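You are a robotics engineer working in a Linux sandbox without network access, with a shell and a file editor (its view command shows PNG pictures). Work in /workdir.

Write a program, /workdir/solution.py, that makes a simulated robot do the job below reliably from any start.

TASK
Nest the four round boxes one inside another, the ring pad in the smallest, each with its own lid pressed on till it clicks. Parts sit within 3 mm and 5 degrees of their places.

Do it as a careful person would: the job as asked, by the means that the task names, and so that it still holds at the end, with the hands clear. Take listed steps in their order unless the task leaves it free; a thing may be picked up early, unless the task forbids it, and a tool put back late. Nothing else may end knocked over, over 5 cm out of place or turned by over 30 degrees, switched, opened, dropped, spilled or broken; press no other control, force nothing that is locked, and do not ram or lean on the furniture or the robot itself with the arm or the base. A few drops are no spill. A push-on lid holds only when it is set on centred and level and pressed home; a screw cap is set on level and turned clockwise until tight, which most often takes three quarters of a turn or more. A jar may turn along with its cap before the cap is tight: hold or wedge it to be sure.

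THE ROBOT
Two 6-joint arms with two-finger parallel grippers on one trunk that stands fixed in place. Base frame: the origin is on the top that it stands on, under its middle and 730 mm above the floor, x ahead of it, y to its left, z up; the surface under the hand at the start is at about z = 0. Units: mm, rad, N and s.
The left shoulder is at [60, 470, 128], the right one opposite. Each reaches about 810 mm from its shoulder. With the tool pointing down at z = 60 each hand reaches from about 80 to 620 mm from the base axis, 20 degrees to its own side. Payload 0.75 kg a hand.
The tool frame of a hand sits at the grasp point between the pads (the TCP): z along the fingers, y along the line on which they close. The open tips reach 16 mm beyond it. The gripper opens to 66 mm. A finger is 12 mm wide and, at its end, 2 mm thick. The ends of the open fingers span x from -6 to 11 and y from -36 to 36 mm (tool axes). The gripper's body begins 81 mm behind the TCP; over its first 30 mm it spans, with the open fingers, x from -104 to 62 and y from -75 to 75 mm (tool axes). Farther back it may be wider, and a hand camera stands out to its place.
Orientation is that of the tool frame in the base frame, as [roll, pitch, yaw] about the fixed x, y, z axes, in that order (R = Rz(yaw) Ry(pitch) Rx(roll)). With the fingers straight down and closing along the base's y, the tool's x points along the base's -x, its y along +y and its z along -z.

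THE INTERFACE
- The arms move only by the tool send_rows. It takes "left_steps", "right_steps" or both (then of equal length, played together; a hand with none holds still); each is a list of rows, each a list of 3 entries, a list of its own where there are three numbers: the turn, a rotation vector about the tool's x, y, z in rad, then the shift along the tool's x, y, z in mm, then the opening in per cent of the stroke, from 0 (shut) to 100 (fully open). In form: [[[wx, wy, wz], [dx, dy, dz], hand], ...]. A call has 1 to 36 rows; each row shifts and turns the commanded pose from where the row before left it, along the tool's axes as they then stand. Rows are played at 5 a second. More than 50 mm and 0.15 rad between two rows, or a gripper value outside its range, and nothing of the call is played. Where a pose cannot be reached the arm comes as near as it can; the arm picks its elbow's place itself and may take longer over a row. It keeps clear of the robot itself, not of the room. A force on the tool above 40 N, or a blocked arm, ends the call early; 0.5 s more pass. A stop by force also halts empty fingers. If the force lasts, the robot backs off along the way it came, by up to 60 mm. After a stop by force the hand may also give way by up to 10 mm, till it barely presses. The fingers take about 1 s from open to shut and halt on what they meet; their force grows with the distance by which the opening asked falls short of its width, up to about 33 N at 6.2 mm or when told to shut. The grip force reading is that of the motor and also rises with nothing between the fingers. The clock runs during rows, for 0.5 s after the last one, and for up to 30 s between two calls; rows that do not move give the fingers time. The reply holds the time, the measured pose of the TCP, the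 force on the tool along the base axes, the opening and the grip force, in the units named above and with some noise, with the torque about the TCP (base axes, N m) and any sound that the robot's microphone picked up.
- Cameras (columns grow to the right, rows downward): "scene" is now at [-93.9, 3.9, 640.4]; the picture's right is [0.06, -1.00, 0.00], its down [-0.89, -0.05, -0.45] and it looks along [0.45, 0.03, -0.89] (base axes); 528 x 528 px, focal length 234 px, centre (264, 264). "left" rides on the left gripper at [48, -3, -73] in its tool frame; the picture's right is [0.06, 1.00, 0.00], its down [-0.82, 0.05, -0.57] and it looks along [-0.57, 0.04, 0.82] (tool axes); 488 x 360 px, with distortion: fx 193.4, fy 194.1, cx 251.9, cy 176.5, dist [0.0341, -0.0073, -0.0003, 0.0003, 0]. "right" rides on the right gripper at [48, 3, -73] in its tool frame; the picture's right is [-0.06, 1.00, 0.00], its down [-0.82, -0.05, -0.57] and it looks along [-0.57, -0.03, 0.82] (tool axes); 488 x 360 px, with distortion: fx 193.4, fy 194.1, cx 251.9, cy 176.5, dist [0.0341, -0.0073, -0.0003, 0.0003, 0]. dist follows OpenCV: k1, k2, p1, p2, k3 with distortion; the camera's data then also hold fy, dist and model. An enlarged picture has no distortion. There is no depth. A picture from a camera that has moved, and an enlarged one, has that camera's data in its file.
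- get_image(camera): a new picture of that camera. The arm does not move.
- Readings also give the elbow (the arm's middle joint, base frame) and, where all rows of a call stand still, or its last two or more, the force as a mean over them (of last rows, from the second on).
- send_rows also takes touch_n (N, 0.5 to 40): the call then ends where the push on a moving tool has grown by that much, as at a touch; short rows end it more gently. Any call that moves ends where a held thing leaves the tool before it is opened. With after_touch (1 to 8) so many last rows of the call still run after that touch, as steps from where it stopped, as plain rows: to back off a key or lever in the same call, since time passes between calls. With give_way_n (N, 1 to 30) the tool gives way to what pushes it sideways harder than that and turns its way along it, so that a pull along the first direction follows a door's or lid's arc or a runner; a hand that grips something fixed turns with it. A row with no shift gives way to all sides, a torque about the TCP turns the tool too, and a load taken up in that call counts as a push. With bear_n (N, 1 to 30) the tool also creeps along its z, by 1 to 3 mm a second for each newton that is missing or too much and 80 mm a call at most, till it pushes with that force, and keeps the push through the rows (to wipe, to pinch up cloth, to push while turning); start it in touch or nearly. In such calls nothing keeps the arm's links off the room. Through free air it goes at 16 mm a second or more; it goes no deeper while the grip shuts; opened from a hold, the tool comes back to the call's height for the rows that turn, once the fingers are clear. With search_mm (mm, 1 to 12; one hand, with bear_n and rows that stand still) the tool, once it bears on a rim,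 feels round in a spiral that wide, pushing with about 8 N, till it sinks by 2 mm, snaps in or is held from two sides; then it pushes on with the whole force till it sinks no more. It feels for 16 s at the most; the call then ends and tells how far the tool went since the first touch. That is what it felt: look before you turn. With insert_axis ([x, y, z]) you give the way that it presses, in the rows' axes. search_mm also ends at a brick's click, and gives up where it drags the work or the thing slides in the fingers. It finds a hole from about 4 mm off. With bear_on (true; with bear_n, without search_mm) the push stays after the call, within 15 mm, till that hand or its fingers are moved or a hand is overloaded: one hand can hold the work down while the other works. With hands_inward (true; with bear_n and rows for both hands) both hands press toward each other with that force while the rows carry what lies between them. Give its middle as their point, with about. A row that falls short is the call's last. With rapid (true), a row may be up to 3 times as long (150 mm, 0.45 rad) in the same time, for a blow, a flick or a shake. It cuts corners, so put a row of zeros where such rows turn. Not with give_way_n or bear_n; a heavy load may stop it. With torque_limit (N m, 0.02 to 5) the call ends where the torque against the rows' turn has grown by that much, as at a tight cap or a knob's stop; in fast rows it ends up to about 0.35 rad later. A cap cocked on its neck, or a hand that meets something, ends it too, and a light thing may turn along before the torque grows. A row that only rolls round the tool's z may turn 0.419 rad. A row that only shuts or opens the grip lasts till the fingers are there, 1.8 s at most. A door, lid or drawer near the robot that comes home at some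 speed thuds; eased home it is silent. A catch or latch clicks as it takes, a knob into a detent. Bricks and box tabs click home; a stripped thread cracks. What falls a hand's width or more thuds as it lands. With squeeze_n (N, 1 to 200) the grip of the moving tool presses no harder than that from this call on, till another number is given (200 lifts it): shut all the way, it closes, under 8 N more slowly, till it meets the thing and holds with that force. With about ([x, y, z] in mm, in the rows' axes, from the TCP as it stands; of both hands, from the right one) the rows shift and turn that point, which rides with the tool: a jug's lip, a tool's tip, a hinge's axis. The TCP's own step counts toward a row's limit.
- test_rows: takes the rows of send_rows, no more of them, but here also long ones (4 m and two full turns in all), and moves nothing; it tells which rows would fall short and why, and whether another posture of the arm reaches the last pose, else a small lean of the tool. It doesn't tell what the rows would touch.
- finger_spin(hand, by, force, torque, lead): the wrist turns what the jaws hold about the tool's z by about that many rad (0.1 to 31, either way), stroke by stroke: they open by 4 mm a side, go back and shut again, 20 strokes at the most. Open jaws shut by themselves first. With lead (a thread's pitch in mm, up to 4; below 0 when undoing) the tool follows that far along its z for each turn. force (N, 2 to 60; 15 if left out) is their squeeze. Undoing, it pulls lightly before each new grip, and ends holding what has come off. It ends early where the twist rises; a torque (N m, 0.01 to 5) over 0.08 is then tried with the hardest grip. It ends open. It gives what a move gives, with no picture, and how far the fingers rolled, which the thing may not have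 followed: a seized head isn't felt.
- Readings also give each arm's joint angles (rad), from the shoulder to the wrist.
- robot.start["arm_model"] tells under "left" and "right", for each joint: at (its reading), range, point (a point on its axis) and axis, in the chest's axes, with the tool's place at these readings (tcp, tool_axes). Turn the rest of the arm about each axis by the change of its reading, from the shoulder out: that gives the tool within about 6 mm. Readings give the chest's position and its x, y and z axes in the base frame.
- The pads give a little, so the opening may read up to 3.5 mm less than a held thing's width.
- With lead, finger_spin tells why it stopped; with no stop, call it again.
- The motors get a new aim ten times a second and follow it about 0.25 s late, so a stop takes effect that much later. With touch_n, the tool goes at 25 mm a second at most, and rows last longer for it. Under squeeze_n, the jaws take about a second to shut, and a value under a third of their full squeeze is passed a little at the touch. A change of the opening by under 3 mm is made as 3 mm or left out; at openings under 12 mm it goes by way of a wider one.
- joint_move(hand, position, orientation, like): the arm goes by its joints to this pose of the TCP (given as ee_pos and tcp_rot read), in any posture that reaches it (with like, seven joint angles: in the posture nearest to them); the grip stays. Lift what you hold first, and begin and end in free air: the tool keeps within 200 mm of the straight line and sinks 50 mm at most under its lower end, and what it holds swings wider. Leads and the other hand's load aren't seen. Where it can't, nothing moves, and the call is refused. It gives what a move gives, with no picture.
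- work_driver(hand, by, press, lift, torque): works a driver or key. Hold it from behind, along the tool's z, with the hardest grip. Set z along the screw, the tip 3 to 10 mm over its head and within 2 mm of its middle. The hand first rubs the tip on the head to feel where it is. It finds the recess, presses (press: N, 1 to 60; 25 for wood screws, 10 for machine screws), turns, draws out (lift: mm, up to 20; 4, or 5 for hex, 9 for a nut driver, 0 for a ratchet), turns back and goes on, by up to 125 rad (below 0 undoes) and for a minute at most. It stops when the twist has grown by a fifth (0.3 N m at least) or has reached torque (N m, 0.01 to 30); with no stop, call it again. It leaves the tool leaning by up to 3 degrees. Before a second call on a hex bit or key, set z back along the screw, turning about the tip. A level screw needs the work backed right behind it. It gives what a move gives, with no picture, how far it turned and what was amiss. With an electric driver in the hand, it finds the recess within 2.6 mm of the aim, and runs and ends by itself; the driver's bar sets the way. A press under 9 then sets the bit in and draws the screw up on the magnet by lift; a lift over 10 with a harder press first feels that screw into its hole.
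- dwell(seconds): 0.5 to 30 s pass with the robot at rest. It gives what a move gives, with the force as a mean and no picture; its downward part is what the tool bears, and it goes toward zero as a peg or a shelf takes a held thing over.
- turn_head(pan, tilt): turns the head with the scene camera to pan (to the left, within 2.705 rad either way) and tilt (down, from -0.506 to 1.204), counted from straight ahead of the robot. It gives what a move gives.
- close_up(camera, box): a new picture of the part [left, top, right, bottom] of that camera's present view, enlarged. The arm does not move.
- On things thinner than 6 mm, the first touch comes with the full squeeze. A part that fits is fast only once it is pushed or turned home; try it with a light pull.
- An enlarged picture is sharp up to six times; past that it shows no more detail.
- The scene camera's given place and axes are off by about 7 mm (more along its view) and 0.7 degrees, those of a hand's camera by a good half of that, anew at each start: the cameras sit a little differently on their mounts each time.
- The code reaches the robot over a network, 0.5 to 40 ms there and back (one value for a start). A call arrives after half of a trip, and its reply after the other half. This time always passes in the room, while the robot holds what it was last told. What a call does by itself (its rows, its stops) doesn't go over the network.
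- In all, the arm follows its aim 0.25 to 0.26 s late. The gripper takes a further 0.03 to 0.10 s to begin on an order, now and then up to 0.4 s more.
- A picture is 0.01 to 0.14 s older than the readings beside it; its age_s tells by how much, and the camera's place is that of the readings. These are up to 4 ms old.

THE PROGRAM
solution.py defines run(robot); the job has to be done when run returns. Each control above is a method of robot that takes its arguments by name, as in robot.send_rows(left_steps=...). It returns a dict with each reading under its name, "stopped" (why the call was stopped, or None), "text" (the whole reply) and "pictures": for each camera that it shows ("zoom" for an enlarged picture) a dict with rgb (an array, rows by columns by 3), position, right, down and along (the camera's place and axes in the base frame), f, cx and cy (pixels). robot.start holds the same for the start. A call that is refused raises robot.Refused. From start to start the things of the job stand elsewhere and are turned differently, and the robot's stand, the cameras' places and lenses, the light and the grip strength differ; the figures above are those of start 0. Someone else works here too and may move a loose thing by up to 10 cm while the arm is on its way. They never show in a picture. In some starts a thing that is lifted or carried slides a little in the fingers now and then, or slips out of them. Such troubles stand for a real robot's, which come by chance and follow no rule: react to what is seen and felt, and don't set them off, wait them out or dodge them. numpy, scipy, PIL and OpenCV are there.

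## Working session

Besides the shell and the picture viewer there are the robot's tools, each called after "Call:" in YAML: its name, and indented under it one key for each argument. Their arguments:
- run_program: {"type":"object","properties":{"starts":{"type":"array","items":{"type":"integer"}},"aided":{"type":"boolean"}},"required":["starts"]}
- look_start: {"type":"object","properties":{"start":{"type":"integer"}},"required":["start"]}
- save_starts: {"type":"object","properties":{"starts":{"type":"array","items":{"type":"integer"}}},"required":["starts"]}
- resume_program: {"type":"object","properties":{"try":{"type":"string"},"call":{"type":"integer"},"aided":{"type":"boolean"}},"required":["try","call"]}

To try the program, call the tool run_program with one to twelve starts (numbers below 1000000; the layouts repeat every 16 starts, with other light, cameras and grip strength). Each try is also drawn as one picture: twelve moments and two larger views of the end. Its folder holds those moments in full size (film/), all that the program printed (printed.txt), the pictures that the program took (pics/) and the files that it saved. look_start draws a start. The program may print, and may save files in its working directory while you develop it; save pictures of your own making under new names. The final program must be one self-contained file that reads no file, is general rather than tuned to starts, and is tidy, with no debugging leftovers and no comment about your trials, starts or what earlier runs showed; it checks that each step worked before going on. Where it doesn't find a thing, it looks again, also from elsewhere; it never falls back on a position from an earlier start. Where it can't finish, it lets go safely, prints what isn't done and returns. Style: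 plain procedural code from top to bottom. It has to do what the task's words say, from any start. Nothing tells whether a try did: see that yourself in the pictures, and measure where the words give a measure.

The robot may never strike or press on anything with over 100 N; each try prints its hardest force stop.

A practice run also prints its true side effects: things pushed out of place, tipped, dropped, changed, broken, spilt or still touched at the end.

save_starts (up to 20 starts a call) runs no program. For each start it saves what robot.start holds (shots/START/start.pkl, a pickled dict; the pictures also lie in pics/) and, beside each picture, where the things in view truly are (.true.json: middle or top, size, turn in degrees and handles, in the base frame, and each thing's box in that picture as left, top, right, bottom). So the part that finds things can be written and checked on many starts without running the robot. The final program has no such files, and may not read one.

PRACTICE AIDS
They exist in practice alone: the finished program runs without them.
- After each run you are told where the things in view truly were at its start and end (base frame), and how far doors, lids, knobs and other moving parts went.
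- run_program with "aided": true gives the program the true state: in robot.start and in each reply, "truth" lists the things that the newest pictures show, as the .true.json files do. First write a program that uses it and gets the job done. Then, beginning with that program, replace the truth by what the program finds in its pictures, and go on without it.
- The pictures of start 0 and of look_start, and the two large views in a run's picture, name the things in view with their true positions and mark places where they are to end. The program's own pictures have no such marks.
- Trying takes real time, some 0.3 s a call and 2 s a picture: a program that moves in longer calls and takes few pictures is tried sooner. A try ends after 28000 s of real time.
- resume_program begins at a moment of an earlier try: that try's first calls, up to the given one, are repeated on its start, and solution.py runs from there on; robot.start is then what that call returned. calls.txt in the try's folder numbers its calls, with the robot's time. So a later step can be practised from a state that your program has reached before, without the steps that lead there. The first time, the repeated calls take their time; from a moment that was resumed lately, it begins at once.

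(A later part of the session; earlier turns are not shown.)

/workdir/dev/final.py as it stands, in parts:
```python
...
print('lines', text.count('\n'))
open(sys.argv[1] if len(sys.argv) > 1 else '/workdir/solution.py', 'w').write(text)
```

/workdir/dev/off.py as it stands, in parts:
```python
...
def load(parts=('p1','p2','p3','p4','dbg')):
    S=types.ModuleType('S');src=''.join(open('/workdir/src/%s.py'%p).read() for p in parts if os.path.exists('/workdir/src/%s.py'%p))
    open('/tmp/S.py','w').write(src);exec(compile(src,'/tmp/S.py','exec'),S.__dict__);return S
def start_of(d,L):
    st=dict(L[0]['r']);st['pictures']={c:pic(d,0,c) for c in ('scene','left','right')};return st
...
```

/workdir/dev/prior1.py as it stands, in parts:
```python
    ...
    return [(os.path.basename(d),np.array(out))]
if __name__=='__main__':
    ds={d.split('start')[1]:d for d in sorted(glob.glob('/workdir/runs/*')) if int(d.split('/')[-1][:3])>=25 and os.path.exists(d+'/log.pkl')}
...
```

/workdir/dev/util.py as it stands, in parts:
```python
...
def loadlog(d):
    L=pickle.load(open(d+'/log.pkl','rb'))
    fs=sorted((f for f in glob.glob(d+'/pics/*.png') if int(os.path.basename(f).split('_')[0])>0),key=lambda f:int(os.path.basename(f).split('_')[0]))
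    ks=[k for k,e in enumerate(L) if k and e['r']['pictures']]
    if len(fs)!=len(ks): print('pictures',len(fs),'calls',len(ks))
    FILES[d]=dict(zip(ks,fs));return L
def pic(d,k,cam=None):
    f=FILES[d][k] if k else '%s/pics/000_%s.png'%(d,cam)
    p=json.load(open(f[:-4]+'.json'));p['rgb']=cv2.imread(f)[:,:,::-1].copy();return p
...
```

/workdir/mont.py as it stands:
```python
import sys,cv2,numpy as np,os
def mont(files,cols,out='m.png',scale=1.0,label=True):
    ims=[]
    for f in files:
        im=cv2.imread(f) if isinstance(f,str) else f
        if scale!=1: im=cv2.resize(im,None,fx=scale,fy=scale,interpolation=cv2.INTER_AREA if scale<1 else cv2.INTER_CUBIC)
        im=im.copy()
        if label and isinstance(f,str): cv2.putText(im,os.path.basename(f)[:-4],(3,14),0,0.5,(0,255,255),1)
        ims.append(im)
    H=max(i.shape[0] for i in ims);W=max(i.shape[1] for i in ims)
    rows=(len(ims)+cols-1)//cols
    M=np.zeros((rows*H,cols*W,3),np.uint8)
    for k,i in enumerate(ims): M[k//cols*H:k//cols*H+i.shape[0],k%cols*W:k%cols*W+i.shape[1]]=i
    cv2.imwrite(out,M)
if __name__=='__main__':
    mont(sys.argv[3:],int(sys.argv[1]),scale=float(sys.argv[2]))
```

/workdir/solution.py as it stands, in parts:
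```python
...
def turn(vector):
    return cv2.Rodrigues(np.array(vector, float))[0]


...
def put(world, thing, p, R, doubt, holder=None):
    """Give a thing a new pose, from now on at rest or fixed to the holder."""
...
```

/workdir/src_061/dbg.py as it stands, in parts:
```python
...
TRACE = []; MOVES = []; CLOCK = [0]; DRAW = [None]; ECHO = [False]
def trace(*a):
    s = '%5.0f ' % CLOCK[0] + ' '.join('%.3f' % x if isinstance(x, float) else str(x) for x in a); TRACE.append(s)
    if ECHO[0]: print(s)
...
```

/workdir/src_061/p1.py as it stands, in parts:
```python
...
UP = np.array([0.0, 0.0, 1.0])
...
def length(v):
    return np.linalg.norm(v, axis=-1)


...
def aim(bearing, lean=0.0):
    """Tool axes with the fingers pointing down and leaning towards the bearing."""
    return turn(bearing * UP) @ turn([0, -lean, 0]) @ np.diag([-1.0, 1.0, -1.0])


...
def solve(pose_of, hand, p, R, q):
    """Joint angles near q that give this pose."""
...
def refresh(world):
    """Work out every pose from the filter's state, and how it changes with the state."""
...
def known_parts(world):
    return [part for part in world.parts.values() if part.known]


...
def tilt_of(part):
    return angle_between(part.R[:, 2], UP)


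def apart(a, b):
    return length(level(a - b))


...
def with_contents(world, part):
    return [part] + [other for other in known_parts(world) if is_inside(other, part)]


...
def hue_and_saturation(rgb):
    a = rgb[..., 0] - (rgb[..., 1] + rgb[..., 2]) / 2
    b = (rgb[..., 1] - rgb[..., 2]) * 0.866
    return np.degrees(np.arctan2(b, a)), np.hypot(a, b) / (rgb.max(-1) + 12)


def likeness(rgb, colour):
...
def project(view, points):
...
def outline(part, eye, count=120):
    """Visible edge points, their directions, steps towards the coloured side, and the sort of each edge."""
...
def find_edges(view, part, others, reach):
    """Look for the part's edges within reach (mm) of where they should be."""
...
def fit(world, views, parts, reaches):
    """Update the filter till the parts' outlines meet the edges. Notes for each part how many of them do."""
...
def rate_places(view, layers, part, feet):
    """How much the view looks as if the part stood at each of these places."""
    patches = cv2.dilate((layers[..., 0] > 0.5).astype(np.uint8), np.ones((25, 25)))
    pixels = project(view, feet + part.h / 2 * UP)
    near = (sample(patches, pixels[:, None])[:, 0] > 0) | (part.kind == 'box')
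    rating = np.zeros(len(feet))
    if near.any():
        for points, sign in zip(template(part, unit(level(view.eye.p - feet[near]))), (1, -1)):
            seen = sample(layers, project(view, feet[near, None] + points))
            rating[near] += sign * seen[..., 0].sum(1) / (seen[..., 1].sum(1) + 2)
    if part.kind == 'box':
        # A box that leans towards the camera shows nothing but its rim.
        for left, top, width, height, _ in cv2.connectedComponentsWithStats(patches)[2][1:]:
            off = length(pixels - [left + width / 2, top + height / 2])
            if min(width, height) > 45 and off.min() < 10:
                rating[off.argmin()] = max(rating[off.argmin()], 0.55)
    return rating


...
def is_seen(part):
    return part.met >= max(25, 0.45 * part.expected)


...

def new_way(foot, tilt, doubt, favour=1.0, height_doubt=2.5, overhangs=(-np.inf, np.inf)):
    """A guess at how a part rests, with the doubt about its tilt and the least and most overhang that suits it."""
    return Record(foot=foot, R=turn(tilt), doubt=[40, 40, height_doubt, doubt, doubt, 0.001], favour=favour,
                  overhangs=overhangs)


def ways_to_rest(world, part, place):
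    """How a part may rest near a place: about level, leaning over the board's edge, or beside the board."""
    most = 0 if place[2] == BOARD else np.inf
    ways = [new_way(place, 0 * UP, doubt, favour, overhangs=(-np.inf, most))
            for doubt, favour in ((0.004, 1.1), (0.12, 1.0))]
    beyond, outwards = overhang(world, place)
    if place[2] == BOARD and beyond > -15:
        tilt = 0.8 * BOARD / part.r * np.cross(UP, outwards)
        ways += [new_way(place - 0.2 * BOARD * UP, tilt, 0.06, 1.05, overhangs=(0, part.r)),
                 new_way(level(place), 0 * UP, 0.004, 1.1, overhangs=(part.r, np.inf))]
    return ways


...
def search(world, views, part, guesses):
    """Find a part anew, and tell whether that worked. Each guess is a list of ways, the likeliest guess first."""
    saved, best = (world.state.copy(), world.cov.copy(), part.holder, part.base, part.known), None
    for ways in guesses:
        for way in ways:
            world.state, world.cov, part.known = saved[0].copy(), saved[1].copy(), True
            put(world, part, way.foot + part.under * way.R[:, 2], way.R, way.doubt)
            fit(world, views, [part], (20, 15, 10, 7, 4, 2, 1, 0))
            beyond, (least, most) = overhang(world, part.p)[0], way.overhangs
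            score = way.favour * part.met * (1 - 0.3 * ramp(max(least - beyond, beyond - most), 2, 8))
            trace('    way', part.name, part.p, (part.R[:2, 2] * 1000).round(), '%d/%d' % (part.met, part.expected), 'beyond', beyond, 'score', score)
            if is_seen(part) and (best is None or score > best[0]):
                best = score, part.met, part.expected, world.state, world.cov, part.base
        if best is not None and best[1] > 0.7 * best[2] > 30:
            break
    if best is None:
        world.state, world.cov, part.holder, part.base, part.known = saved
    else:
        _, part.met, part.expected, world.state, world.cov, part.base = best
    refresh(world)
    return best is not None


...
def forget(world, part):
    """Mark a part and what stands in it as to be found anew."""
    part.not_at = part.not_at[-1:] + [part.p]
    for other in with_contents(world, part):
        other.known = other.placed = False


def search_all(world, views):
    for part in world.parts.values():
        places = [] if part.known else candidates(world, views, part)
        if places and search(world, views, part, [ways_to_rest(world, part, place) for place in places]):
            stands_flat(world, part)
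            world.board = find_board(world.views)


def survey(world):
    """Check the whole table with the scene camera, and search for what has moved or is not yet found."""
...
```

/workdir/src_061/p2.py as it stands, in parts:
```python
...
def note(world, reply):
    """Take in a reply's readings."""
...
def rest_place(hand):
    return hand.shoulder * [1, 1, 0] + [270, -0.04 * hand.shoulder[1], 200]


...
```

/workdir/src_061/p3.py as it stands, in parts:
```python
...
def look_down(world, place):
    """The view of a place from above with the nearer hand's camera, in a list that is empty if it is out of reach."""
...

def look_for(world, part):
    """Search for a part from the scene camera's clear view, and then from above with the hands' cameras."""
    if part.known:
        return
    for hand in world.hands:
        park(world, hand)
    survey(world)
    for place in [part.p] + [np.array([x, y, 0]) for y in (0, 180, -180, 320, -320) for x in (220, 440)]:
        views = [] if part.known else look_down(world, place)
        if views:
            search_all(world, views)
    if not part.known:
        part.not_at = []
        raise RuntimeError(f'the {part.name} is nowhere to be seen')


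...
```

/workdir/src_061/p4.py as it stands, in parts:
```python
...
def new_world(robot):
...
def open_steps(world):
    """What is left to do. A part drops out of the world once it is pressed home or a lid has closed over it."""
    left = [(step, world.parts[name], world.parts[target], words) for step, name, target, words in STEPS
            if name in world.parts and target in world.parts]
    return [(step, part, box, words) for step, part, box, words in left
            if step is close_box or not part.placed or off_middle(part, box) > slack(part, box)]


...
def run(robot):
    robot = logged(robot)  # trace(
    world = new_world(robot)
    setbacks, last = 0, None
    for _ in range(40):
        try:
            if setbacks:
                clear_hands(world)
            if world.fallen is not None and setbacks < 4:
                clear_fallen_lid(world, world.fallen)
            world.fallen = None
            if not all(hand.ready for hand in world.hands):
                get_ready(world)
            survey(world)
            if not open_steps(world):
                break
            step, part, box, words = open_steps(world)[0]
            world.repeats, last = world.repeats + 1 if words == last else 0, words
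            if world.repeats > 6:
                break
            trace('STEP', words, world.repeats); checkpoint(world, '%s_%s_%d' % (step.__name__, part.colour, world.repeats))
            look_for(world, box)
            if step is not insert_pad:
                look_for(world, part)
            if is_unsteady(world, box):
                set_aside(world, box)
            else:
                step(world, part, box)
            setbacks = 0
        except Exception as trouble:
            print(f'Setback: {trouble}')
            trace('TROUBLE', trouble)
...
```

View /tmp/m.png

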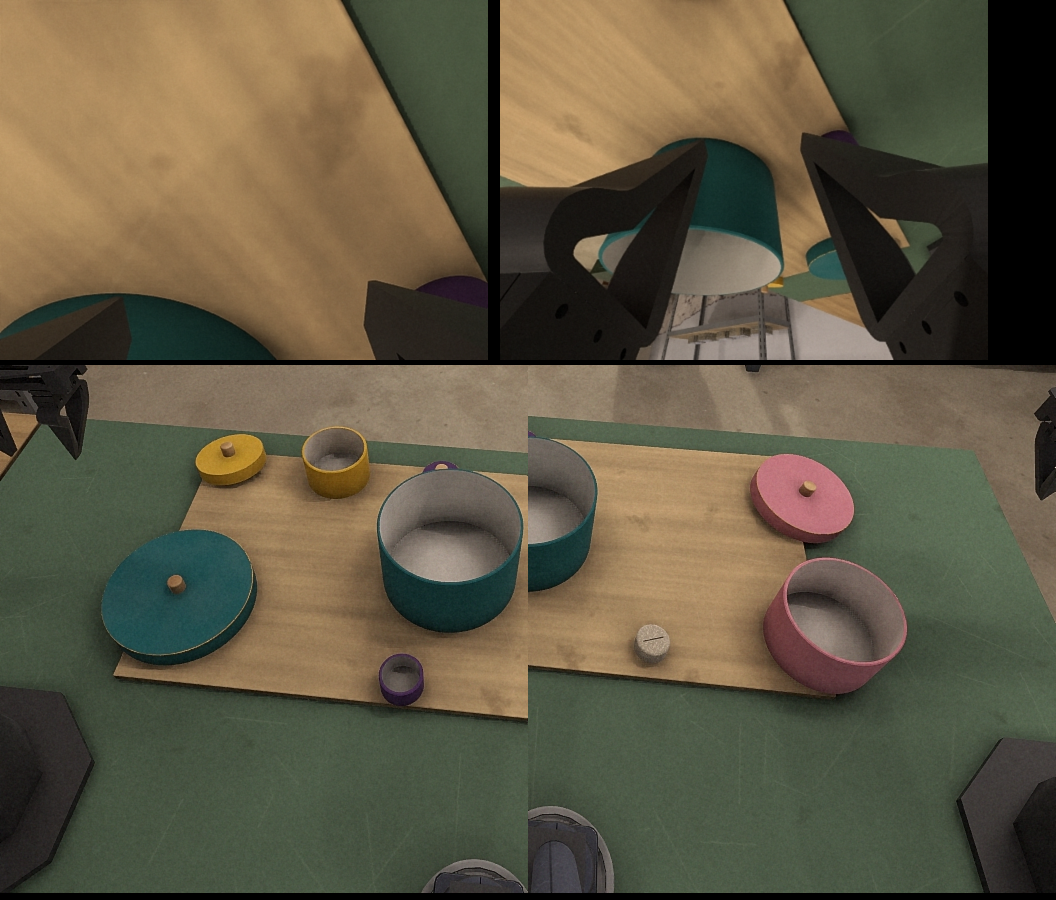

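```bash
cd /workdir && cat dev/util.py && cat > dev/r812007.py <<'E'
from off import *
from PIL import Image
d='/workdir/runs/062_start812007';d1='/workdir/runs/061_start812007/pics/'
S=load();L=loadlog(d);k=[0]
def own(n):
    p=json.load(open(d1+n+'.json'));p['rgb']=np.array(Image.open(d1+n+'.png').convert('RGB'));return p
extra=['030_zoom','031_right','037_zoom','038_zoom','042_zoom','043_zoom']
class Done(BaseException): pass
def call(name):
    def f(**kw):
        k[0]+=1
        if k[0]<=24:
            e=L[k[0]];assert e['call']==name,(k[0],name,e['call'])
            r=dict(e['r']);r['pictures']={c:pic(d,k[0],c) for c in e['r']['pictures']} if name in('get_image','close_up') else {}
            return r
        if name in('get_image','close_up'):
            if not extra: raise Done
            n=extra.pop(0);r=dict(L[24]['r']);r['pictures']={n[4:]:own(n)};return r
        raise Done
    return f
robot=types.SimpleNamespace(start=start_of(d,L),Refused=KeyError,**{n:call(n) for n in ('send_rows','test_rows','get_image','close_up','joint_move','dwell','turn_head')})
W=[]
def clear(world):
    W.append(world)
    for h in world.hands:
        h.q=S.solve(S.read_pose,h,S.rest_place(h),S.aim(0),h.at);h.parked=True
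    S.refresh(world)
    print('pad',world.parts['grey pad'].known,world.parts['grey pad'].p,world.parts['grey pad'].R[:,2])
S.clear_hands=clear
S.save_logs=lambda r:None;S.checkpoint=lambda w,n:None
os.chdir('/tmp')
try: S.run(robot)
except Done: pass
print('\n'.join(l[:200] for l in S.TRACE if float(l[:5])>=41 and 'move' not in l))
E
cd dev && python3 r812007.py 2>&1 | tail -70
```

```text
import pickle,json,glob,cv2,numpy as np,os,sys
sys.path.insert(0,'/workdir')
from mont import mont
np.set_printoptions(precision=2,suppress=True,linewidth=200)
FILES={}
def loadlog(d):
    L=pickle.load(open(d+'/log.pkl','rb'))
    fs=sorted((f for f in glob.glob(d+'/pics/*.png') if int(os.path.basename(f).split('_')[0])>0),key=lambda f:int(os.path.basename(f).split('_')[0]))
    ks=[k for k,e in enumerate(L) if k and e['r']['pictures']]
    if len(fs)!=len(ks): print('pictures',len(fs),'calls',len(ks))
    FILES[d]=dict(zip(ks,fs));return L
def pic(d,k,cam=None):
    f=FILES[d][k] if k else '%s/pics/000_%s.png'%(d,cam)
    p=json.load(open(f[:-4]+'.json'));p['rgb']=cv2.imread(f)[:,:,::-1].copy();return p
def tname(n): return 'grey pad' if 'pad' in n else n.replace(' round','')
def draw(view,found,k=2,V=None,parts=()):
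    im=cv2.resize(np.clip(view.rgb,0,255).astype(np.uint8)[:,:,::-1],None,fx=k,fy=k,interpolation=cv2.INTER_CUBIC)
    for p in parts:
        for x in V.project(view,V.outline(p,view.eye)[0]):
            if abs(x).max()<3000: cv2.circle(im,tuple(np.round((x+.5)*k-.5).astype(int)),0,(255,255,255),-1)
    for e in found:
        if e.view is view:
            for x,n,o in zip(e.pixels,e.normal,e.offset):
                cv2.circle(im,tuple(np.round((x+n*o+.5)*k-.5).astype(int)),1,(0,255,0) if abs(o)<.7 else (0,0,255),-1)
    return im
   45     way grey pad [522.82 -95.33   9.27] [15. -1.] 13/13 beyond 18.821 score 9.100
   45    fit right f193 grp:21/21
   45     way grey pad [511.77 -84.84   7.36] [405.  -6.] 21/21 beyond 7.770 score 22.050
   45    fit right f193 grp:2/55
   45     way grey pad [484.08 -86.94  -0.05] [0. 0.] 2/55 beyond -19.924 score 1.540
   45    fit right f193 grp:6/94
   45     way grey pad [528.35 442.08   8.63] [-0. -0.] 6/94 beyond 52.081 score 4.620
   45    fit right f193 grp:7/94
   45     way grey pad [528.73 442.49   8.63] [-10.  -3.] 7/94 beyond 52.492 score 4.900
   45    fit right f193 grp:26/129
   45     way grey pad [531.93 439.77   6.78] [ -1. 387.] 26/129 beyond 49.775 score 19.110
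   45    fit right f193 grp:2/89
   45     way grey pad [545.2  465.6    0.01] [-0.  0.] 2/89 beyond 75.596 score 2.200
   45    fit right f193 grp:12/12
   45     way grey pad [524.15 -95.34   9.04] [0. 0.] 12/12 beyond 20.150 score 9.240
   45    fit right f193 grp:12/12
   45     way grey pad [524.01 -95.46   9.04] [4. 1.] 12/12 beyond 20.008 score 8.400
   45    fit right f193 grp:12/12
   45     way grey pad [513.05 -93.8    7.15] [396.   1.] 12/12 beyond 9.051 score 12.600
   45    fit right f193 grp:14/14
   45     way grey pad [541.24 -97.51   0.17] [0. 0.] 14/14 beyond 37.243 score 15.400
   45    fit right f193 grp:13/13
   45     way grey pad [523.84 -95.28   9.13] [ 0. -0.] 13/13 beyond 19.838 score 10.010
   45    fit right f193 grp:13/13
   45     way grey pad [523.53 -95.05   9.12] [ 9. -3.] 13/13 beyond 19.531 score 9.100
   45    fit right f193 grp:14/14
   45     way grey pad [512.63 -89.61   7.23] [399.  -4.] 14/14 beyond 8.628 score 14.700
   45    fit right f193 grp:0/34
   45     way grey pad [510. -80.   0.] [0. 0.] 0/34 beyond 6.000 score 0.000
   45 TROUBLE the grey pad is not where it should be
   45    board [346.  58.   9.]
   45    fit scene f670 teb:201/201 pib:247/268 yeb:155/176 pub:263/264 tel:156/171 pil:162/177 yel:165/183 pul:31/43
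   45    dz pink lid -2.073 0.136
   45    dz yellow lid -1.404 0.183
   45     cand grey pad [220. -90.   9.] 0.888
   45     cand grey pad [230. -95.   9.] 0.340
   45     cand grey pad [225. -80.   9.] 0.322
   45     cand grey pad [ 215. -100.    9.] 0.298
   45     cand grey pad [ 335. -285.    9.] 0.292
   45     cand grey pad [210. -85.   9.] 0.285
   45    fit scene f670 grp:71/142
   45     way grey pad [230.09 -93.03   8.66] [-0. -0.] 71/142 beyond -44.085 score 78.100
   45    fit scene f670 grp:56/145
   45     way grey pad [221.85 -89.07   8.11] [ 597. -266.] 56/145 beyond -35.846 score 56.000
   45    fit scene f670 grp:71/142
   45     way grey pad [230.19 -93.08   8.64] [-0. -0.] 71/142 beyond -44.193 score 78.100
   45    fit scene f670 grp:59/145
   45     way grey pad [221.97 -89.21   8.01] [ 594. -273.] 59/145 beyond -35.970 score 59.000
   45    fit scene f670 grp:71/142
   45     way grey pad [230.15 -92.92   8.66] [-0. -0.] 71/142 beyond -44.147 score 78.100
   45    fit scene f670 grp:86/140
   45     way grey pad [221.68 -90.24   8.56] [-67.  55.] 86/140 beyond -35.684 score 86.000
   45    fit scene f670 grp:71/142
   45     way grey pad [230.02 -93.15   8.66] [-0. -0.] 71/142 beyond -44.024 score 78.100
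   45    fit scene f670 grp:73/142
   45     way grey pad [230.01 -93.23   8.63] [10. 24.] 73/142 beyond -44.015 score 73.000
   45    fit scene f670 grp:5/56
   45     way grey pad [ 337.16 -284.28    9.  ] [0. 0.] 5/56 beyond 12.283 score 3.850
   45    fit scene f670 grp:5/56
   45     way grey pad [ 337.15 -284.26    9.  ] [0. 0.] 5/56 beyond 12.261 score 3.500
   45    fit scene f670 grp:9/25
   45     way grey pad [ 332.99 -285.46    7.2 ] [   0. -396.] 9/25 beyond 13.462 score 9.450
   45    fit scene f670 
   45     way grey pad [ 335. -285.   -0.] [0. 0.] 0/0 beyond 13.000 score 0.000
   45    fit scene f670 grp:104/142
   45     way grey pad [220.7  -89.49   8.73] [0. 0.] 104/142 beyond -34.698 score 114.400
   45    fit scene f670 grp:60/145
   45     way grey pad [221.71 -89.2    8.04] [ 596. -268.] 60/145 beyond -35.714 score 60.000
   45 STEP the ring pad in the purple box 1
   45 PICK grey pad left lean 0.175 side 0 bearings -1.292 -1.201 cost 2.250
```

```bash
cd /workdir/dev && cat >> r812007.py <<'E'
w=W[0];pad=w.parts['grey pad']
v=w.views[1]
c=S.project(v,pad.p+9*S.UP).round().astype(int)
crop=lambda a:cv2.resize(a[c[1]-40:c[1]+40,c[0]-40:c[0]+40],None,fx=6,fy=6,interpolation=cv2.INTER_NEAREST)
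rgb=crop(np.clip(v.rgb*1.3,0,255).astype(np.uint8)[:,:,::-1].copy())
like=crop(np.dstack([S.likeness(v.rgb,'grey')*255]*3).astype(np.uint8))
h,s=S.hue_and_saturation(v.rgb)
sat=crop(np.dstack([np.clip(s*600,0,255)]*3).astype(np.uint8))
print('gain',w.gains,'pad sat',np.median(s[c[1]-8:c[1]+2,c[0]-6:c[0]+6]),'hue',np.median(h[c[1]-8:c[1]+2,c[0]-6:c[0]+6]),'wood',np.median(s[c[1]-38:c[1]-28,c[0]-20:c[0]+20]))
e=S.find_edges(v,pad,S.known_parts(w),3)
for x in S.project(v,S.outline(pad,v.eye)[0]): cv2.circle(rgb,tuple(((x-c+40+.5)*6).astype(int)),1,(255,255,255),-1)
for x,n,o in zip(e.pixels,e.normal,e.offset): cv2.circle(rgb,tuple(((x+n*o-c+40+.5)*6).astype(int)),2,(0,255,0),-1)
cv2.imwrite('/tmp/m.png',np.hstack([rgb,like,sat]))
E
python3 r812007.py 2>&1 | (head -24; echo ...; tail -1)
```

```text
Setback: the grey pad is not where it should be
pad False [231.16  -8.29   9.  ] [-0. -0.  1.]
   41    fit right f193 teb:90/93 yeb:24/45 pub:152/184 pil:71/85 yel:67/73 grp:137/142
   41    dz pink lid -1.939 0.134
   41    dz yellow lid -1.472 0.180
   41    board [344.  60.   9.]
   41    fit scene f674 teb:181/183 pib:239/267 yeb:166/183 pub:254/264 tel:156/171 pil:70/78 yel:165/183 pul:33/40 grp:209/284
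   41    dz pink lid -2.029 0.135
   41    dz yellow lid -1.507 0.181
   41 STEP the ring pad in the purple box 0
   41 PICK grey pad right lean 0.175 side 0 bearings 0.954 1.315 cost 2.193
   45    fit right f488 teb:22/22 pub:19/19 grp:0/140
   45    fit right f488 teb:22/22 pub:19/19
   45    grey pad 0/140 [231.16  -8.29   9.  ] axis [-0. -0.]
   45     cand grey pad [ 505. -110.    9.] 0.422
   45     cand grey pad [ 485. -100.    9.] 0.352
   45     cand grey pad [490. -85.   9.] 0.346
   45     cand grey pad [545. 465.   9.] 0.331
   45     cand grey pad [520. -95.   9.] 0.331
   45     cand grey pad [510. -80.   9.] 0.330
   45    fit right f193 grp:13/13
   45     way grey pad [523.71 -95.98   9.14] [0. 0.] 13/13 beyond 19.708 score 10.010
   45    fit right f193 grp:13/13
   45     way grey pad [523.4  -96.25   9.13] [9. 5.] 13/13 beyond 19.404 score 9.100
...
```

View /tmp/m.png

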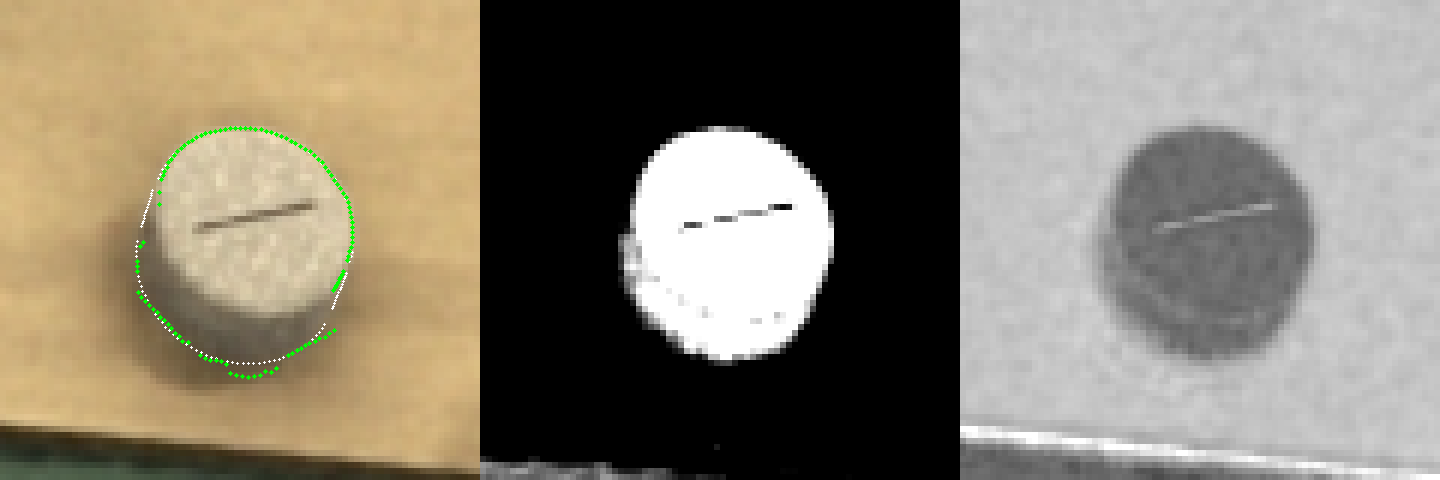

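```bash
cd /workdir/dev && cat > r812007b.py <<'E'
from off import *
from PIL import Image
import multiprocessing as mp
d='/workdir/runs/062_start812007';d1='/workdir/runs/061_start812007/pics/'
L=loadlog(d)
def own(n):
    p=json.load(open(d1+n+'.json'));p['rgb']=np.array(Image.open(d1+n+'.png').convert('RGB'));return p
def one(seed):
    S=load();k=[0];rng=np.random.default_rng(seed)
    extra=sorted(f[:-4] for f in os.listdir(d1) if f.endswith('png') and f[:3]!='000')
    class Done(BaseException): pass
    def call(name):
        def f(**kw):
            k[0]+=1
            r=dict(L[min(k[0],24)]['r']);r['pictures']={}
            if name in('get_image','close_up'):
                if not extra: raise Done
                n=extra.pop(0);r['pictures']={n[4:]:own(n)};return r
            if k[0]>24: raise Done
            for h in('left','right'): r[h+'_ee_pos']=list(np.array(r[h+'_ee_pos'])+rng.normal(0,.15,3)*(seed>0))
            return r
        return f
    robot=types.SimpleNamespace(start=start_of(d,L),Refused=KeyError,**{n:call(n) for n in ('send_rows','test_rows','get_image','close_up','joint_move','dwell','turn_head')})
    W=[]
    def clear(world):
        W.append(world)
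        for h in world.hands:
            h.q=S.solve(S.read_pose,h,S.rest_place(h),S.aim(0),h.at);h.parked=True
        S.refresh(world)
        if len(W)>1: raise Done
    S.clear_hands=clear;S.print=lambda *a:None
    S.save_logs=lambda r:None;S.checkpoint=lambda w,n:None
    try: S.run(robot)
    except Done: pass
    pad=W[0].parts['grey pad']
    return seed,pad.known,pad.p,pad.R[:2,2],pad.met,pad.expected,[l for l in S.TRACE if 'TROUBLE' in l or 'PICK' in l][-1]
with mp.Pool(os.cpu_count()) as pool:
    for r in pool.map(one,range(8),1): print(*r)
E
nproc; time python3 r812007b.py 2>&1 | tail -10
```

```text
2
0 True [493.19 378.55   7.84] [0.02 0.39] 6 37    45 TROUBLE no hand can take the grey pad to its place
1 True [493.22 378.41   7.88] [0.01 0.39] 9 38    45 TROUBLE no hand can take the grey pad to its place
2 True [220.5  -89.46   9.  ] [0. 0.] 103 142    45 PICK grey pad left lean 0.175 side 0 bearings -1.292 -1.202 cost 2.250
3 True [493.09 378.71   7.78] [0.01 0.39] 8 38    45 TROUBLE no hand can take the grey pad to its place
4 True [220.44 -89.27   9.  ] [0. 0.] 103 142    45 PICK grey pad left lean 0.175 side 0 bearings -1.292 -1.202 cost 2.248
5 True [220.25 -89.82   9.  ] [0. 0.] 103 142    45 PICK grey pad left lean 0.175 side 0 bearings -1.292 -1.203 cost 2.252
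6 True [220.11 -89.52   9.  ] [0. 0.] 103 142    45 PICK grey pad left lean 0.175 side 0 bearings -1.292 -1.202 cost 2.249
7 True [492.36 378.25   8.02] [0.02 0.38] 19 38    45 TROUBLE no hand can take the grey pad to its place
real	3m21.635s
user	5m51.667s
sys	0m2.918s
```

```bash
cd /workdir/dev && sed -e 's/^with mp.Pool.*$/r=one(0)/; s/^    for r in pool.*$//' -e 's/    pad=W\[0\].parts/    print("\\n".join(l[:160] for l in S.TRACE if float(l[:5])>=44 and "move" not in l and "fit" not in l));pad=W[0].parts/' r812007b.py > /tmp/r.py && cp /tmp/r.py ./_r.py && python3 _r.py | cut -c1-130; rm _r.py
```

```text
   45    grey pad 0/140 [230.92  -8.15   9.  ] axis [ 0. -0.]
   45     cand grey pad [ 500. -105.    9.] 0.404
   45     cand grey pad [485. -90.   9.] 0.330
   45     cand grey pad [540. 460.   9.] 0.327
   45     cand grey pad [ 515. -105.    9.] 0.324
   45     cand grey pad [520. -95.   9.] 0.318
   45     cand grey pad [505. -90.   9.] 0.312
   45     way grey pad [520.87 -94.07   9.16] [0. 0.] 13/13 beyond 16.866 score 10.010
   45     way grey pad [520.62 -94.09   9.15] [9. 4.] 12/12 beyond 16.624 score 8.400
   45     way grey pad [509.67 -97.08   7.27] [399.   4.] 12/12 beyond 5.673 score 12.600
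   45     way grey pad [ 488.11 -103.35   -0.09] [-0.  0.] 12/63 beyond -15.885 score 9.240
   45     way grey pad [520.51 -93.64   9.28] [ 0. -0.] 12/12 beyond 16.513 score 9.240
   45     way grey pad [519.97 -93.33   9.28] [15. -0.] 13/13 beyond 15.973 score 9.100
   45     way grey pad [538.76 459.42   8.98] [-0. -0.] 4/89 beyond 69.418 score 3.080
   45     way grey pad [538.98 459.91   8.99] [-0.  0.] 5/88 beyond 69.911 score 3.500
   45     way grey pad [500.3  389.49   5.98] [  8. 408.] 27/56 beyond -0.507 score 28.350
   45     way grey pad [539.94 460.04  -0.  ] [-0.  0.] 1/78 beyond 70.041 score 1.100
   45     way grey pad [521.27 -93.89   9.04] [0. 0.] 13/13 beyond 17.266 score 10.010
   45     way grey pad [521.07 -94.37   9.04] [6. 4.] 13/13 beyond 17.071 score 9.100
   45     way grey pad [510.12 -96.65   7.15] [398.   4.] 13/13 beyond 6.122 score 13.650
   45     way grey pad [538.49 -96.05   0.18] [0. 0.] 13/13 beyond 34.487 score 14.300
   45     way grey pad [521.39 -93.64   9.02] [0. 0.] 13/13 beyond 17.394 score 10.010
   45     way grey pad [521.25 -93.55   9.01] [4. 1.] 13/13 beyond 17.248 score 9.100
   45     way grey pad [510.31 -92.91   7.12] [396.   1.] 13/13 beyond 6.314 score 13.650
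   45     way grey pad [538.56 -96.02   0.15] [0. 0.] 14/14 beyond 34.562 score 15.400
   45     way grey pad [521.04 -93.71   9.13] [ 0. -0.] 12/12 beyond 17.040 score 9.240
   45     way grey pad [520.7  -93.44   9.13] [ 9. -0.] 13/13 beyond 16.697 score 9.100
   45     way grey pad [509.86 -91.09   7.24] [397.  -0.] 13/13 beyond 5.865 score 13.650
   45     way grey pad [538.17 -95.76   0.27] [ 0. -0.] 14/14 beyond 34.168 score 15.400
   45    dz grey pad -3.024 0.420
   45 TROUBLE the grey pad is not where it should be
   45    board [346.  60.   9.]
   45    dz pink lid -1.825 0.135
   45    dz yellow lid -1.125 0.184
   45 STEP the ring pad in the purple box 1
   45 TROUBLE no hand can take the grey pad to its place
```

```bash
cd /workdir && cat > dev/padways.py <<'E'
import glob,re,os,numpy as np
for f in sorted(glob.glob('/workdir/runs/0[4-6]*/trace.txt')):
    L=open(f).read().splitlines();i=0
    while i<len(L):
        if 'cand grey pad' in L[i]:
            c=[];w=[];t=L[i][:5];cam=''
            while i<len(L) and ('cand grey' in L[i] or 'way grey' in L[i] or (' fit ' in L[i] and (L[i].count(':')<=1) and ('grp' in L[i] or ':' not in L[i]))):
                l=L[i];i+=1
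                if 'cand' in l: c.append(float(l.split()[-1]))
                elif 'way' in l:
                    m=re.search(r'(\d+)/(\d+)',l);w.append((int(m[1]),int(m[2])))
                else: cam=l.split()[2]+l.split()[3]
            seen=[x for x in w if x[0]>=max(25,.45*x[1])]
            if seen and (len(w)>4 or max(seen)[0]<.7*max(seen)[1] or c[0]<.6): print(f[14:-10],t,cam,'rating %.2f'%c[0],'ways',len(w),'best',max(seen),'first',w[0])
        else: i+=1
E
python3 dev/padways.py; grep -c "cand grey pad" runs/0[4-6]*/trace.txt | wc -l; ls -d runs/*/log.pkl | wc -l
```

```text
045_start60023     6 scenef692 rating 0.80 ways 16 best (193, 284) first (193, 284)
045_start60096    35 scenef709 rating 0.49 ways 2 best (136, 183) first (136, 183)
38
231
```

```bash
cd /workdir && cat dev/ed.py | head -30 && python3 - <<'E'
import re
def sub(f,a,b):
    s=open(f).read();assert s.count(a)==1,(a,s.count(a));open(f,'w').write(s.replace(a,b))
sub('src/p1.py',"""            if is_seen(part) and (best is None or score > best[0]):
""","""            if is_seen(part) and apart(part.p, way.foot) < part.r + 20 and (best is None or score > best[0]):
""")
sub('src/p1.py',"""                rating[off.argmin()] = max(rating[off.argmin()], 0.55)
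    return rating
""","""                rating[off.argmin()] = max(rating[off.argmin()], 0.55)
    return rating * (part.r * view.f[0] > 8 * length(feet - view.eye.p))
""")
sub('src/p1.py','''    """How much the view looks as if the part stood at each of these places."""''','''    """How much the view looks as if the part stood at each of these places, where they are near enough to tell."""''')
sub('src/p3.py',"""def look_for(world, part):
""",'''def look_again(world, part):
    """Doubt where a part was found, unless it holds another, and search for it from above."""
    if part.known and len(with_contents(world, part)) == 1:
        forget(world, part)
        for view in look_down(world, part.p):
            search_all(world, [view])


def look_for(world, part):
''')
sub('src/p4.py',"""            look_for(world, box)
            if step is not insert_pad:
""","""            if setbacks >= 2:
                look_again(world, box)
                look_again(world, part)
            look_for(world, box)
            if step is not insert_pad:
""")
E
cat > dev/padreach.py <<'E'
"""first survey of logged runs: pad fit with the wide and the narrow reach"""
from off import *
import multiprocessing as mp
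from PIL import Image
src=''.join(open('/workdir/src/%s.py'%p).read() for p in ('p1','p2','p3','p4','dbg'))
def build(s):
    S=types.ModuleType('S');exec(compile(s,'S','exec'),S.__dict__);return S
A=build(src);B=build(src.replace('(20, 15, 10, 7, 4, 2, 1, 0))',"(20, 15, 10, 7, 4, 2, 1, 0)[3 * (part.kind == 'pad'):])"))
def one(d):
    try: L=loadlog(d)
    except Exception: return None
    ks=[k for k,e in enumerate(L) if e['call']=='close_up' and e['kw']['camera']=='scene'][:2]
    if len(ks)<2 or ks[1]!=ks[0]+1: return None
    out=[]
    for S in (A,B):
        todo=list(ks)
        robot=types.SimpleNamespace(start=start_of(d,L),close_up=lambda **kw:{'pictures':{'zoom':pic(d,todo.pop(0))}})
        w=S.new_world(robot);S.note(w,L[ks[0]-1]['r']);S.TRACE.clear()
        S.survey(w);p=w.parts['grey pad']
        out.append((p.known,p.p if p.known else np.zeros(3),getattr(p,'met',0),getattr(p,'expected',1),sum('way grey' in l for l in S.TRACE),S.tilt_of(p) if p.known else 0,[n for n,q in w.parts.items() if not q.known]))
    return d[14:],out
if __name__=='__main__':
    ds={d.split('start')[1]:d for d in sorted(os.path.dirname(f) for f in glob.glob('/workdir/runs/0[3-9]*/log.pkl'))}
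    with mp.Pool(2) as pool: R=[r for r in pool.map(one,list(ds.values()),1) if r]
    for n,(a,b) in R:
        if a[0]!=b[0] or np.linalg.norm(a[1]-b[1])>1 or a[4]!=b[4] or a[4]>4: print(n,a[:6],b[:6])
    print(len(R),'mean share',[np.mean([r[1][i][2]/max(r[1][i][3],1) for r in R]) for i in (0,1)],'missing',[sum(len(r[1][i][6]) for r in R) for i in (0,1)])
E
cd dev && time python3 padreach.py 2>&1 | tail -30
```

```text
def sub(f,a,b):
    f='/workdir/src/'+f+'.py';s=open(f).read(); assert s.count(a)==1,(f,s.count(a),a); open(f,'w').write(s.replace(a,b))
def between(f,a,b,new):
    f='/workdir/src/'+f+'.py';s=open(f).read();i=s.index(a);j=s.index(b,i);open(f,'w').write(s[:i]+new+s[j:])
import re
def cut(f,name):
    f='/workdir/src/'+f+'.py';s=open(f).read();i=s.index('\ndef '+name+'(')+1
    m=re.search(r'\n\n\n(?=\S)',s[i:]); j=i+m.end() if m else len(s)
    open(f,'w').write(s[:i]+s[j:]); return s[i:j].rstrip('\n')+'\n\n\n'
def before(f,name,text):
    sub(f,'\ndef '+name+'(','\n'+text+'def '+name+'(')
multiprocessing.pool.RemoteTraceback: 
"""
Traceback (most recent call last):
  File "/workdir/dev/padreach.py", line 18, in one
    w=S.new_world(robot);S.note(w,L[ks[0]-1]['r']);S.TRACE.clear()
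                         ~~~~~~^^^^^^^^^^^^^^^^^^^
  File "S", line 750, in note
KeyError: 'left_tcp_rot'
"""

The above exception was the direct cause of the following exception:

Traceback (most recent call last):
  File "/workdir/dev/padreach.py", line 24, in <module>
    with mp.Pool(2) as pool: R=[r for r in pool.map(one,list(ds.values()),1) if r]
                                           ~~~~~~~~^^^^^^^^^^^^^^^^^^^^^^^^^
KeyError: 'left_tcp_rot'
real	2m48.229s
user	4m54.220s
sys	0m12.644s
```

```bash
cd /workdir/dev && sed -i "s/S.note(w,L\[ks\[0\]-1\]\['r'\])/S.note(w,[e['r'] for e in L[:ks[0]] if 'left_tcp_rot' in e['r']][-1])/" padreach.py && sed -i "s/^def one(d):/def one(d):\n    try: return one_(d)\n    except Exception as e: print(d,repr(e)[:60])\ndef one_(d):/" padreach.py && time python3 padreach.py 2>&1 | tail -30
```

```text
Still running in the background as job /tmp/bash_jobs.1000/f774316b9e56 (pid 21164).
```

```bash
cat /tmp/bash_jobs.1000/f774316b9e56/stdout /tmp/bash_jobs.1000/f774316b9e56/stderr
```

```text
034_start183 (True, array([242.8 ,  -1.35,   9.  ]), np.int64(197), np.int64(284), 16, np.float64(1.3537193125399969e-05)) (True, array([242.8 ,  -1.35,   9.  ]), np.int64(197), np.int64(284), 16, np.float64(1.3514723893288213e-05))
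036_start31015 (True, array([238.06, -17.03,   9.  ]), np.int64(117), np.int64(227), 14, np.float64(7.2505778139291735e-06)) (True, array([228.24, -16.18,   9.  ]), np.int64(176), np.int64(230), 2, np.float64(5.816555309272614e-06))
045_start60023 (True, array([228.25,  -6.96,   9.  ]), np.int64(193), np.int64(284), 16, np.float64(1.8478444090241358e-05)) (True, array([228.25,  -6.96,   9.  ]), np.int64(193), np.int64(284), 16, np.float64(1.8447095159764317e-05))
045_start60032 (True, array([106.66, -25.47,   8.75]), np.int64(164), np.int64(174), 4, np.float64(0.15528166998996745)) (True, array([109.19, -25.97,   7.42]), np.int64(173), np.int64(178), 4, np.float64(0.4337903312016474))
045_start60096 (True, array([104.81, -24.91,   8.89]), np.int64(180), np.int64(187), 2, np.float64(0.1450791115443028)) (True, array([107.29, -25.38,   7.76]), np.int64(186), np.int64(188), 2, np.float64(0.4263457306976844))
047_start40032 (True, array([118.33, -21.07,   8.72]), np.int64(186), np.int64(190), 4, np.float64(0.14440385760308827)) (True, array([113.36, -21.09,   9.  ]), np.int64(163), np.int64(206), 2, np.float64(1.0892247496371215e-05))
76 mean share [np.float64(0.8611562897805869), np.float64(0.8625534256336936)] missing [2, 2]

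real	13m18.458s
user	24m43.975s
sys	0m54.496s
```

```bash
cd /workdir/dev && python3 - <<'E'
from ed import *
sub('p1',"""def new_way(foot, tilt, doubt, favour=1.0, height_doubt=2.5, overhangs=(-np.inf, np.inf)):""","""def new_way(foot, tilt, doubt, favour=1.0, height_doubt=2.5, overhangs=(-np.inf, np.inf), reach=20):""")
sub('p1',"""                  overhangs=overhangs)
""","""                  overhangs=overhangs, reaches=[mm for mm in (20, 15, 10, 7, 4, 2, 1, 0) if mm <= reach])
""")
sub('p1',"""    ways = [new_way(place, 0 * UP, doubt, favour, overhangs=(-np.inf, most))
            for doubt, favour in ((0.004, 1.1), (0.12, 1.0))]
""","""    # With a wide reach, the line between the pad's lit top and its shaded side can pass for its foot.
    ways = [new_way(place, 0 * UP, 0.004, 1.1, overhangs=(-np.inf, most), reach=7 if part.kind == 'pad' else 20),
            new_way(place, 0 * UP, 0.12, overhangs=(-np.inf, most))]
""")
sub('p1',"fit(world, views, [part], (20, 15, 10, 7, 4, 2, 1, 0))","fit(world, views, [part], way.reaches)")
E
time python3 r812007b.py 2>&1 | tail -10; cd ..; for i in 4 6 7 8 9; do echo "--- x$i"; cat src/x$i.py; done
```

```text
0 True [220.21 -89.47   9.  ] [0. 0.] 103 142    45 PICK grey pad left lean 0.175 side 0 bearings -1.292 -1.202 cost 2.249
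1 True [220.41 -89.45   9.  ] [0. 0.] 103 142    45 PICK grey pad left lean 0.175 side 0 bearings -1.292 -1.202 cost 2.249
2 True [220.62 -89.51   9.  ] [0. 0.] 103 142    45 PICK grey pad left lean 0.175 side 0 bearings -1.291 -1.202 cost 2.250
3 True [220.26 -89.4    9.  ] [0. 0.] 104 142    45 PICK grey pad left lean 0.175 side 0 bearings -1.292 -1.202 cost 2.249
4 True [220.46 -89.36   9.  ] [0. 0.] 103 142    45 PICK grey pad left lean 0.175 side 0 bearings -1.292 -1.202 cost 2.249
5 True [220.35 -89.83   9.  ] [0. 0.] 103 142    45 PICK grey pad left lean 0.175 side 0 bearings -1.292 -1.202 cost 2.252
6 True [220.22 -89.58   9.  ] [0. 0.] 104 142    45 PICK grey pad left lean 0.175 side 0 bearings -1.292 -1.202 cost 2.250
7 True [219.94 -89.22   9.  ] [0. 0.] 104 142    45 PICK grey pad left lean 0.175 side 0 bearings -1.292 -1.203 cost 2.247
--- x4


_check_load = check_load; _N = [0]; _RNG = [None]
def check_load(world, hand, others=(), reach=4):
    if _RNG[0] is None:
        _RNG[0] = np.random.default_rng(int(abs(world.robot.start['pictures']['scene']['position'][0]) * 1000) + int(world.robot.start['pictures']['scene']['rgb'].sum()) % 1000)
    _check_load(world, hand, others, reach)
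    if _N[0] < 5 and world.repeats < 2 and _RNG[0].random() < 0.11:
        _N[0] += 1
        if not others:
            trace('TROUBLE-INJECT drop', hand.load.name, hand.load.p)
            set_opening(world, hand, hand.grasp.release); lose_load(world, hand)
            raise RuntimeError('injected drop')
        trace('TROUBLE-INJECT error', hand.load.name, hand.load.p)
        raise RuntimeError('injected error')
--- x6


_get_ready = get_ready
def get_ready(world):
    _get_ready(world)
    survey(world)
    c = world.parts['teal box'].p
    rng = np.random.default_rng(int(world.robot.start['pictures']['scene']['rgb'].sum()) % 100000)
    for name in ('purple box', 'grey pad', 'purple lid'):
        part = world.parts[name]
        if not part.known: continue
        mat = rng.random() < 0.5
        out = part.r + 6 if mat else rng.uniform(4, 10)
        spots = [np.array([c[0] - 160 - out, y, 0 if mat else BOARD]) for y in np.arange(-200, 200, 10.0)]
        spots = [s for s in spots if all(apart(s, o.p) > o.r + part.r + 30 for o in known_parts(world) if o is not part) and length(level(s)) > 110]
        if name == 'purple lid':
            spots = [np.array([c[0] + 160 + out, y, 0 if mat else BOARD]) for y in np.arange(-200, 100, 10.0)]
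            spots = [s for s in spots if all(apart(s, o.p) > o.r + part.r + 30 for o in known_parts(world) if o is not part)]
        for s in sorted(spots, key=lambda s: apart(s, part.p))[:20]:
            plan = best_plan(world, part, s)
            if plan.cost < 6:
                trace('TROUBLE-INJECT', name, s, 'mat' if mat else 'edge')
                pick(world, part, plan); rise(world, plan.hand, 30); check_load(world, plan.hand, reach=9)
                reach_out(world, plan.hand, *load_pose(plan, s + 20 * UP)); set_down(world, plan, s, 3)
                break
    for hand in world.hands: park(world, hand)
    for name in ('purple box', 'grey pad', 'purple lid'):
        world.parts[name].known = False
--- x7


_get_ready = get_ready
def get_ready(world):
    _get_ready(world)
    survey(world)
    pad, box = world.parts['grey pad'], world.parts['purple box']
    if box.known:
        trace('TROUBLE-INJECT empty test', press_pad(world, hover_over(world, box), pad, box))
        for hand in world.hands: park(world, hand)
--- x8


_follow = follow; _S = dict(n=0, rng=None, seen=[])
def follow(world, hand, path, learn=True):
    if _S['rng'] is None:
        _S['rng'] = rng = np.random.default_rng(int(world.robot.start['pictures']['scene']['rgb'].sum()) % 100000)
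        _S['names'] = list(rng.choice(['grey pad', 'purple lid', 'pink box', 'yellow box', 'purple lid+', 'yellow lid', 'pink lid', 'teal lid'], 2, replace=False))
    if hand.load is not None and apart(true_pose(hand, path[-1])[0], hand.p) > 60:
        key = hand.load.name + ('+' if hand.load.under else '')
        if key in _S['names']:
            _S['names'].remove(key)
            share = _S['rng'].uniform(0.45, 0.9)
            _follow(world, hand, path[:int(len(path) * share)], False)
            trace('TROUBLE-INJECT drop', key, share, hand.load.p)
            set_opening(world, hand, hand.grasp.release); lose_load(world, hand)
            raise RuntimeError('injected drop')
    _follow(world, hand, path, learn)
--- x9


_follow = follow; _S = dict(rng=None)
def follow(world, hand, path, learn=True):
    if _S['rng'] is None:
        _S['rng'] = rng = np.random.default_rng(int(world.robot.start['pictures']['scene']['rgb'].sum()) % 100000)
        _S['names'] = ['yellow lid', 'pink lid', 'teal lid']
    teal = world.parts.get('teal box')
    if hand.load is not None and teal is not None and apart(true_pose(hand, path[-1])[0], hand.p) > 60 and apart(true_pose(hand, path[-1])[0], teal.p) < 20:
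        key = hand.load.name + ('+' if hand.load.under else '')
        if key in _S['names']:
            _S['names'].remove(key)
            far = 5 + _S['rng'].uniform(0, 1) * (teal.r + 0.5 * hand.load.r if key != 'yellow lid' else 50)
            n = min([i for i, q in enumerate(path) if apart(true_pose(hand, q)[0], teal.p) < far] + [len(path) - 1])
            _follow(world, hand, path[:max(n, 1)], False)
            trace('TROUBLE-INJECT drop', key, apart(hand.load.p, teal.p), hand.load.p)
            set_opening(world, hand, hand.grasp.release); lose_load(world, hand)
            raise RuntimeError('injected drop')
    _follow(world, hand, path, learn)
real	1m12.355s
user	2m17.185s
sys	0m3.050s
```

```bash
cd /workdir && cat > src/x10.py <<'E'


_get_ready = get_ready
def get_ready(world):
    _get_ready(world)
    pad, lid = world.parts['grey pad'], world.parts['yellow lid']
    if lid.known:
        put(world, pad, lid.p + [8, 20, -1], turn([-0.4, 0, 0]), [1, 1, 1, .01, .01, .001]); pad.known = True
        trace('TROUBLE-INJECT false pad', pad.p)

_is_unsteady = is_unsteady; _DONE = {}
def is_unsteady(world, box):
    words = open_steps(world)[0][3]
    _DONE[words] = _DONE.get(words, 0) + 1
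    if _DONE[words] <= 2 and 'ring pad' not in words:
        raise RuntimeError('injected')
    return _is_unsteady(world, box)
_run = run
E
sed -i 's/for _ in range(40):/for _ in range(40):/' src/p4.py && ./mk.sh x10.py && sed -i 's/    for _ in range(40):\n        try/XX/' solution.py && python3 - <<'E'
s=open('/workdir/solution.py').read()
a="    for _ in range(40):\n        try:"
assert s.count(a)==1
open('/workdir/solution.py','w').write(s.replace(a,"    for _ in range(70):\n        try:"))
E
```

```text
(no output)
```

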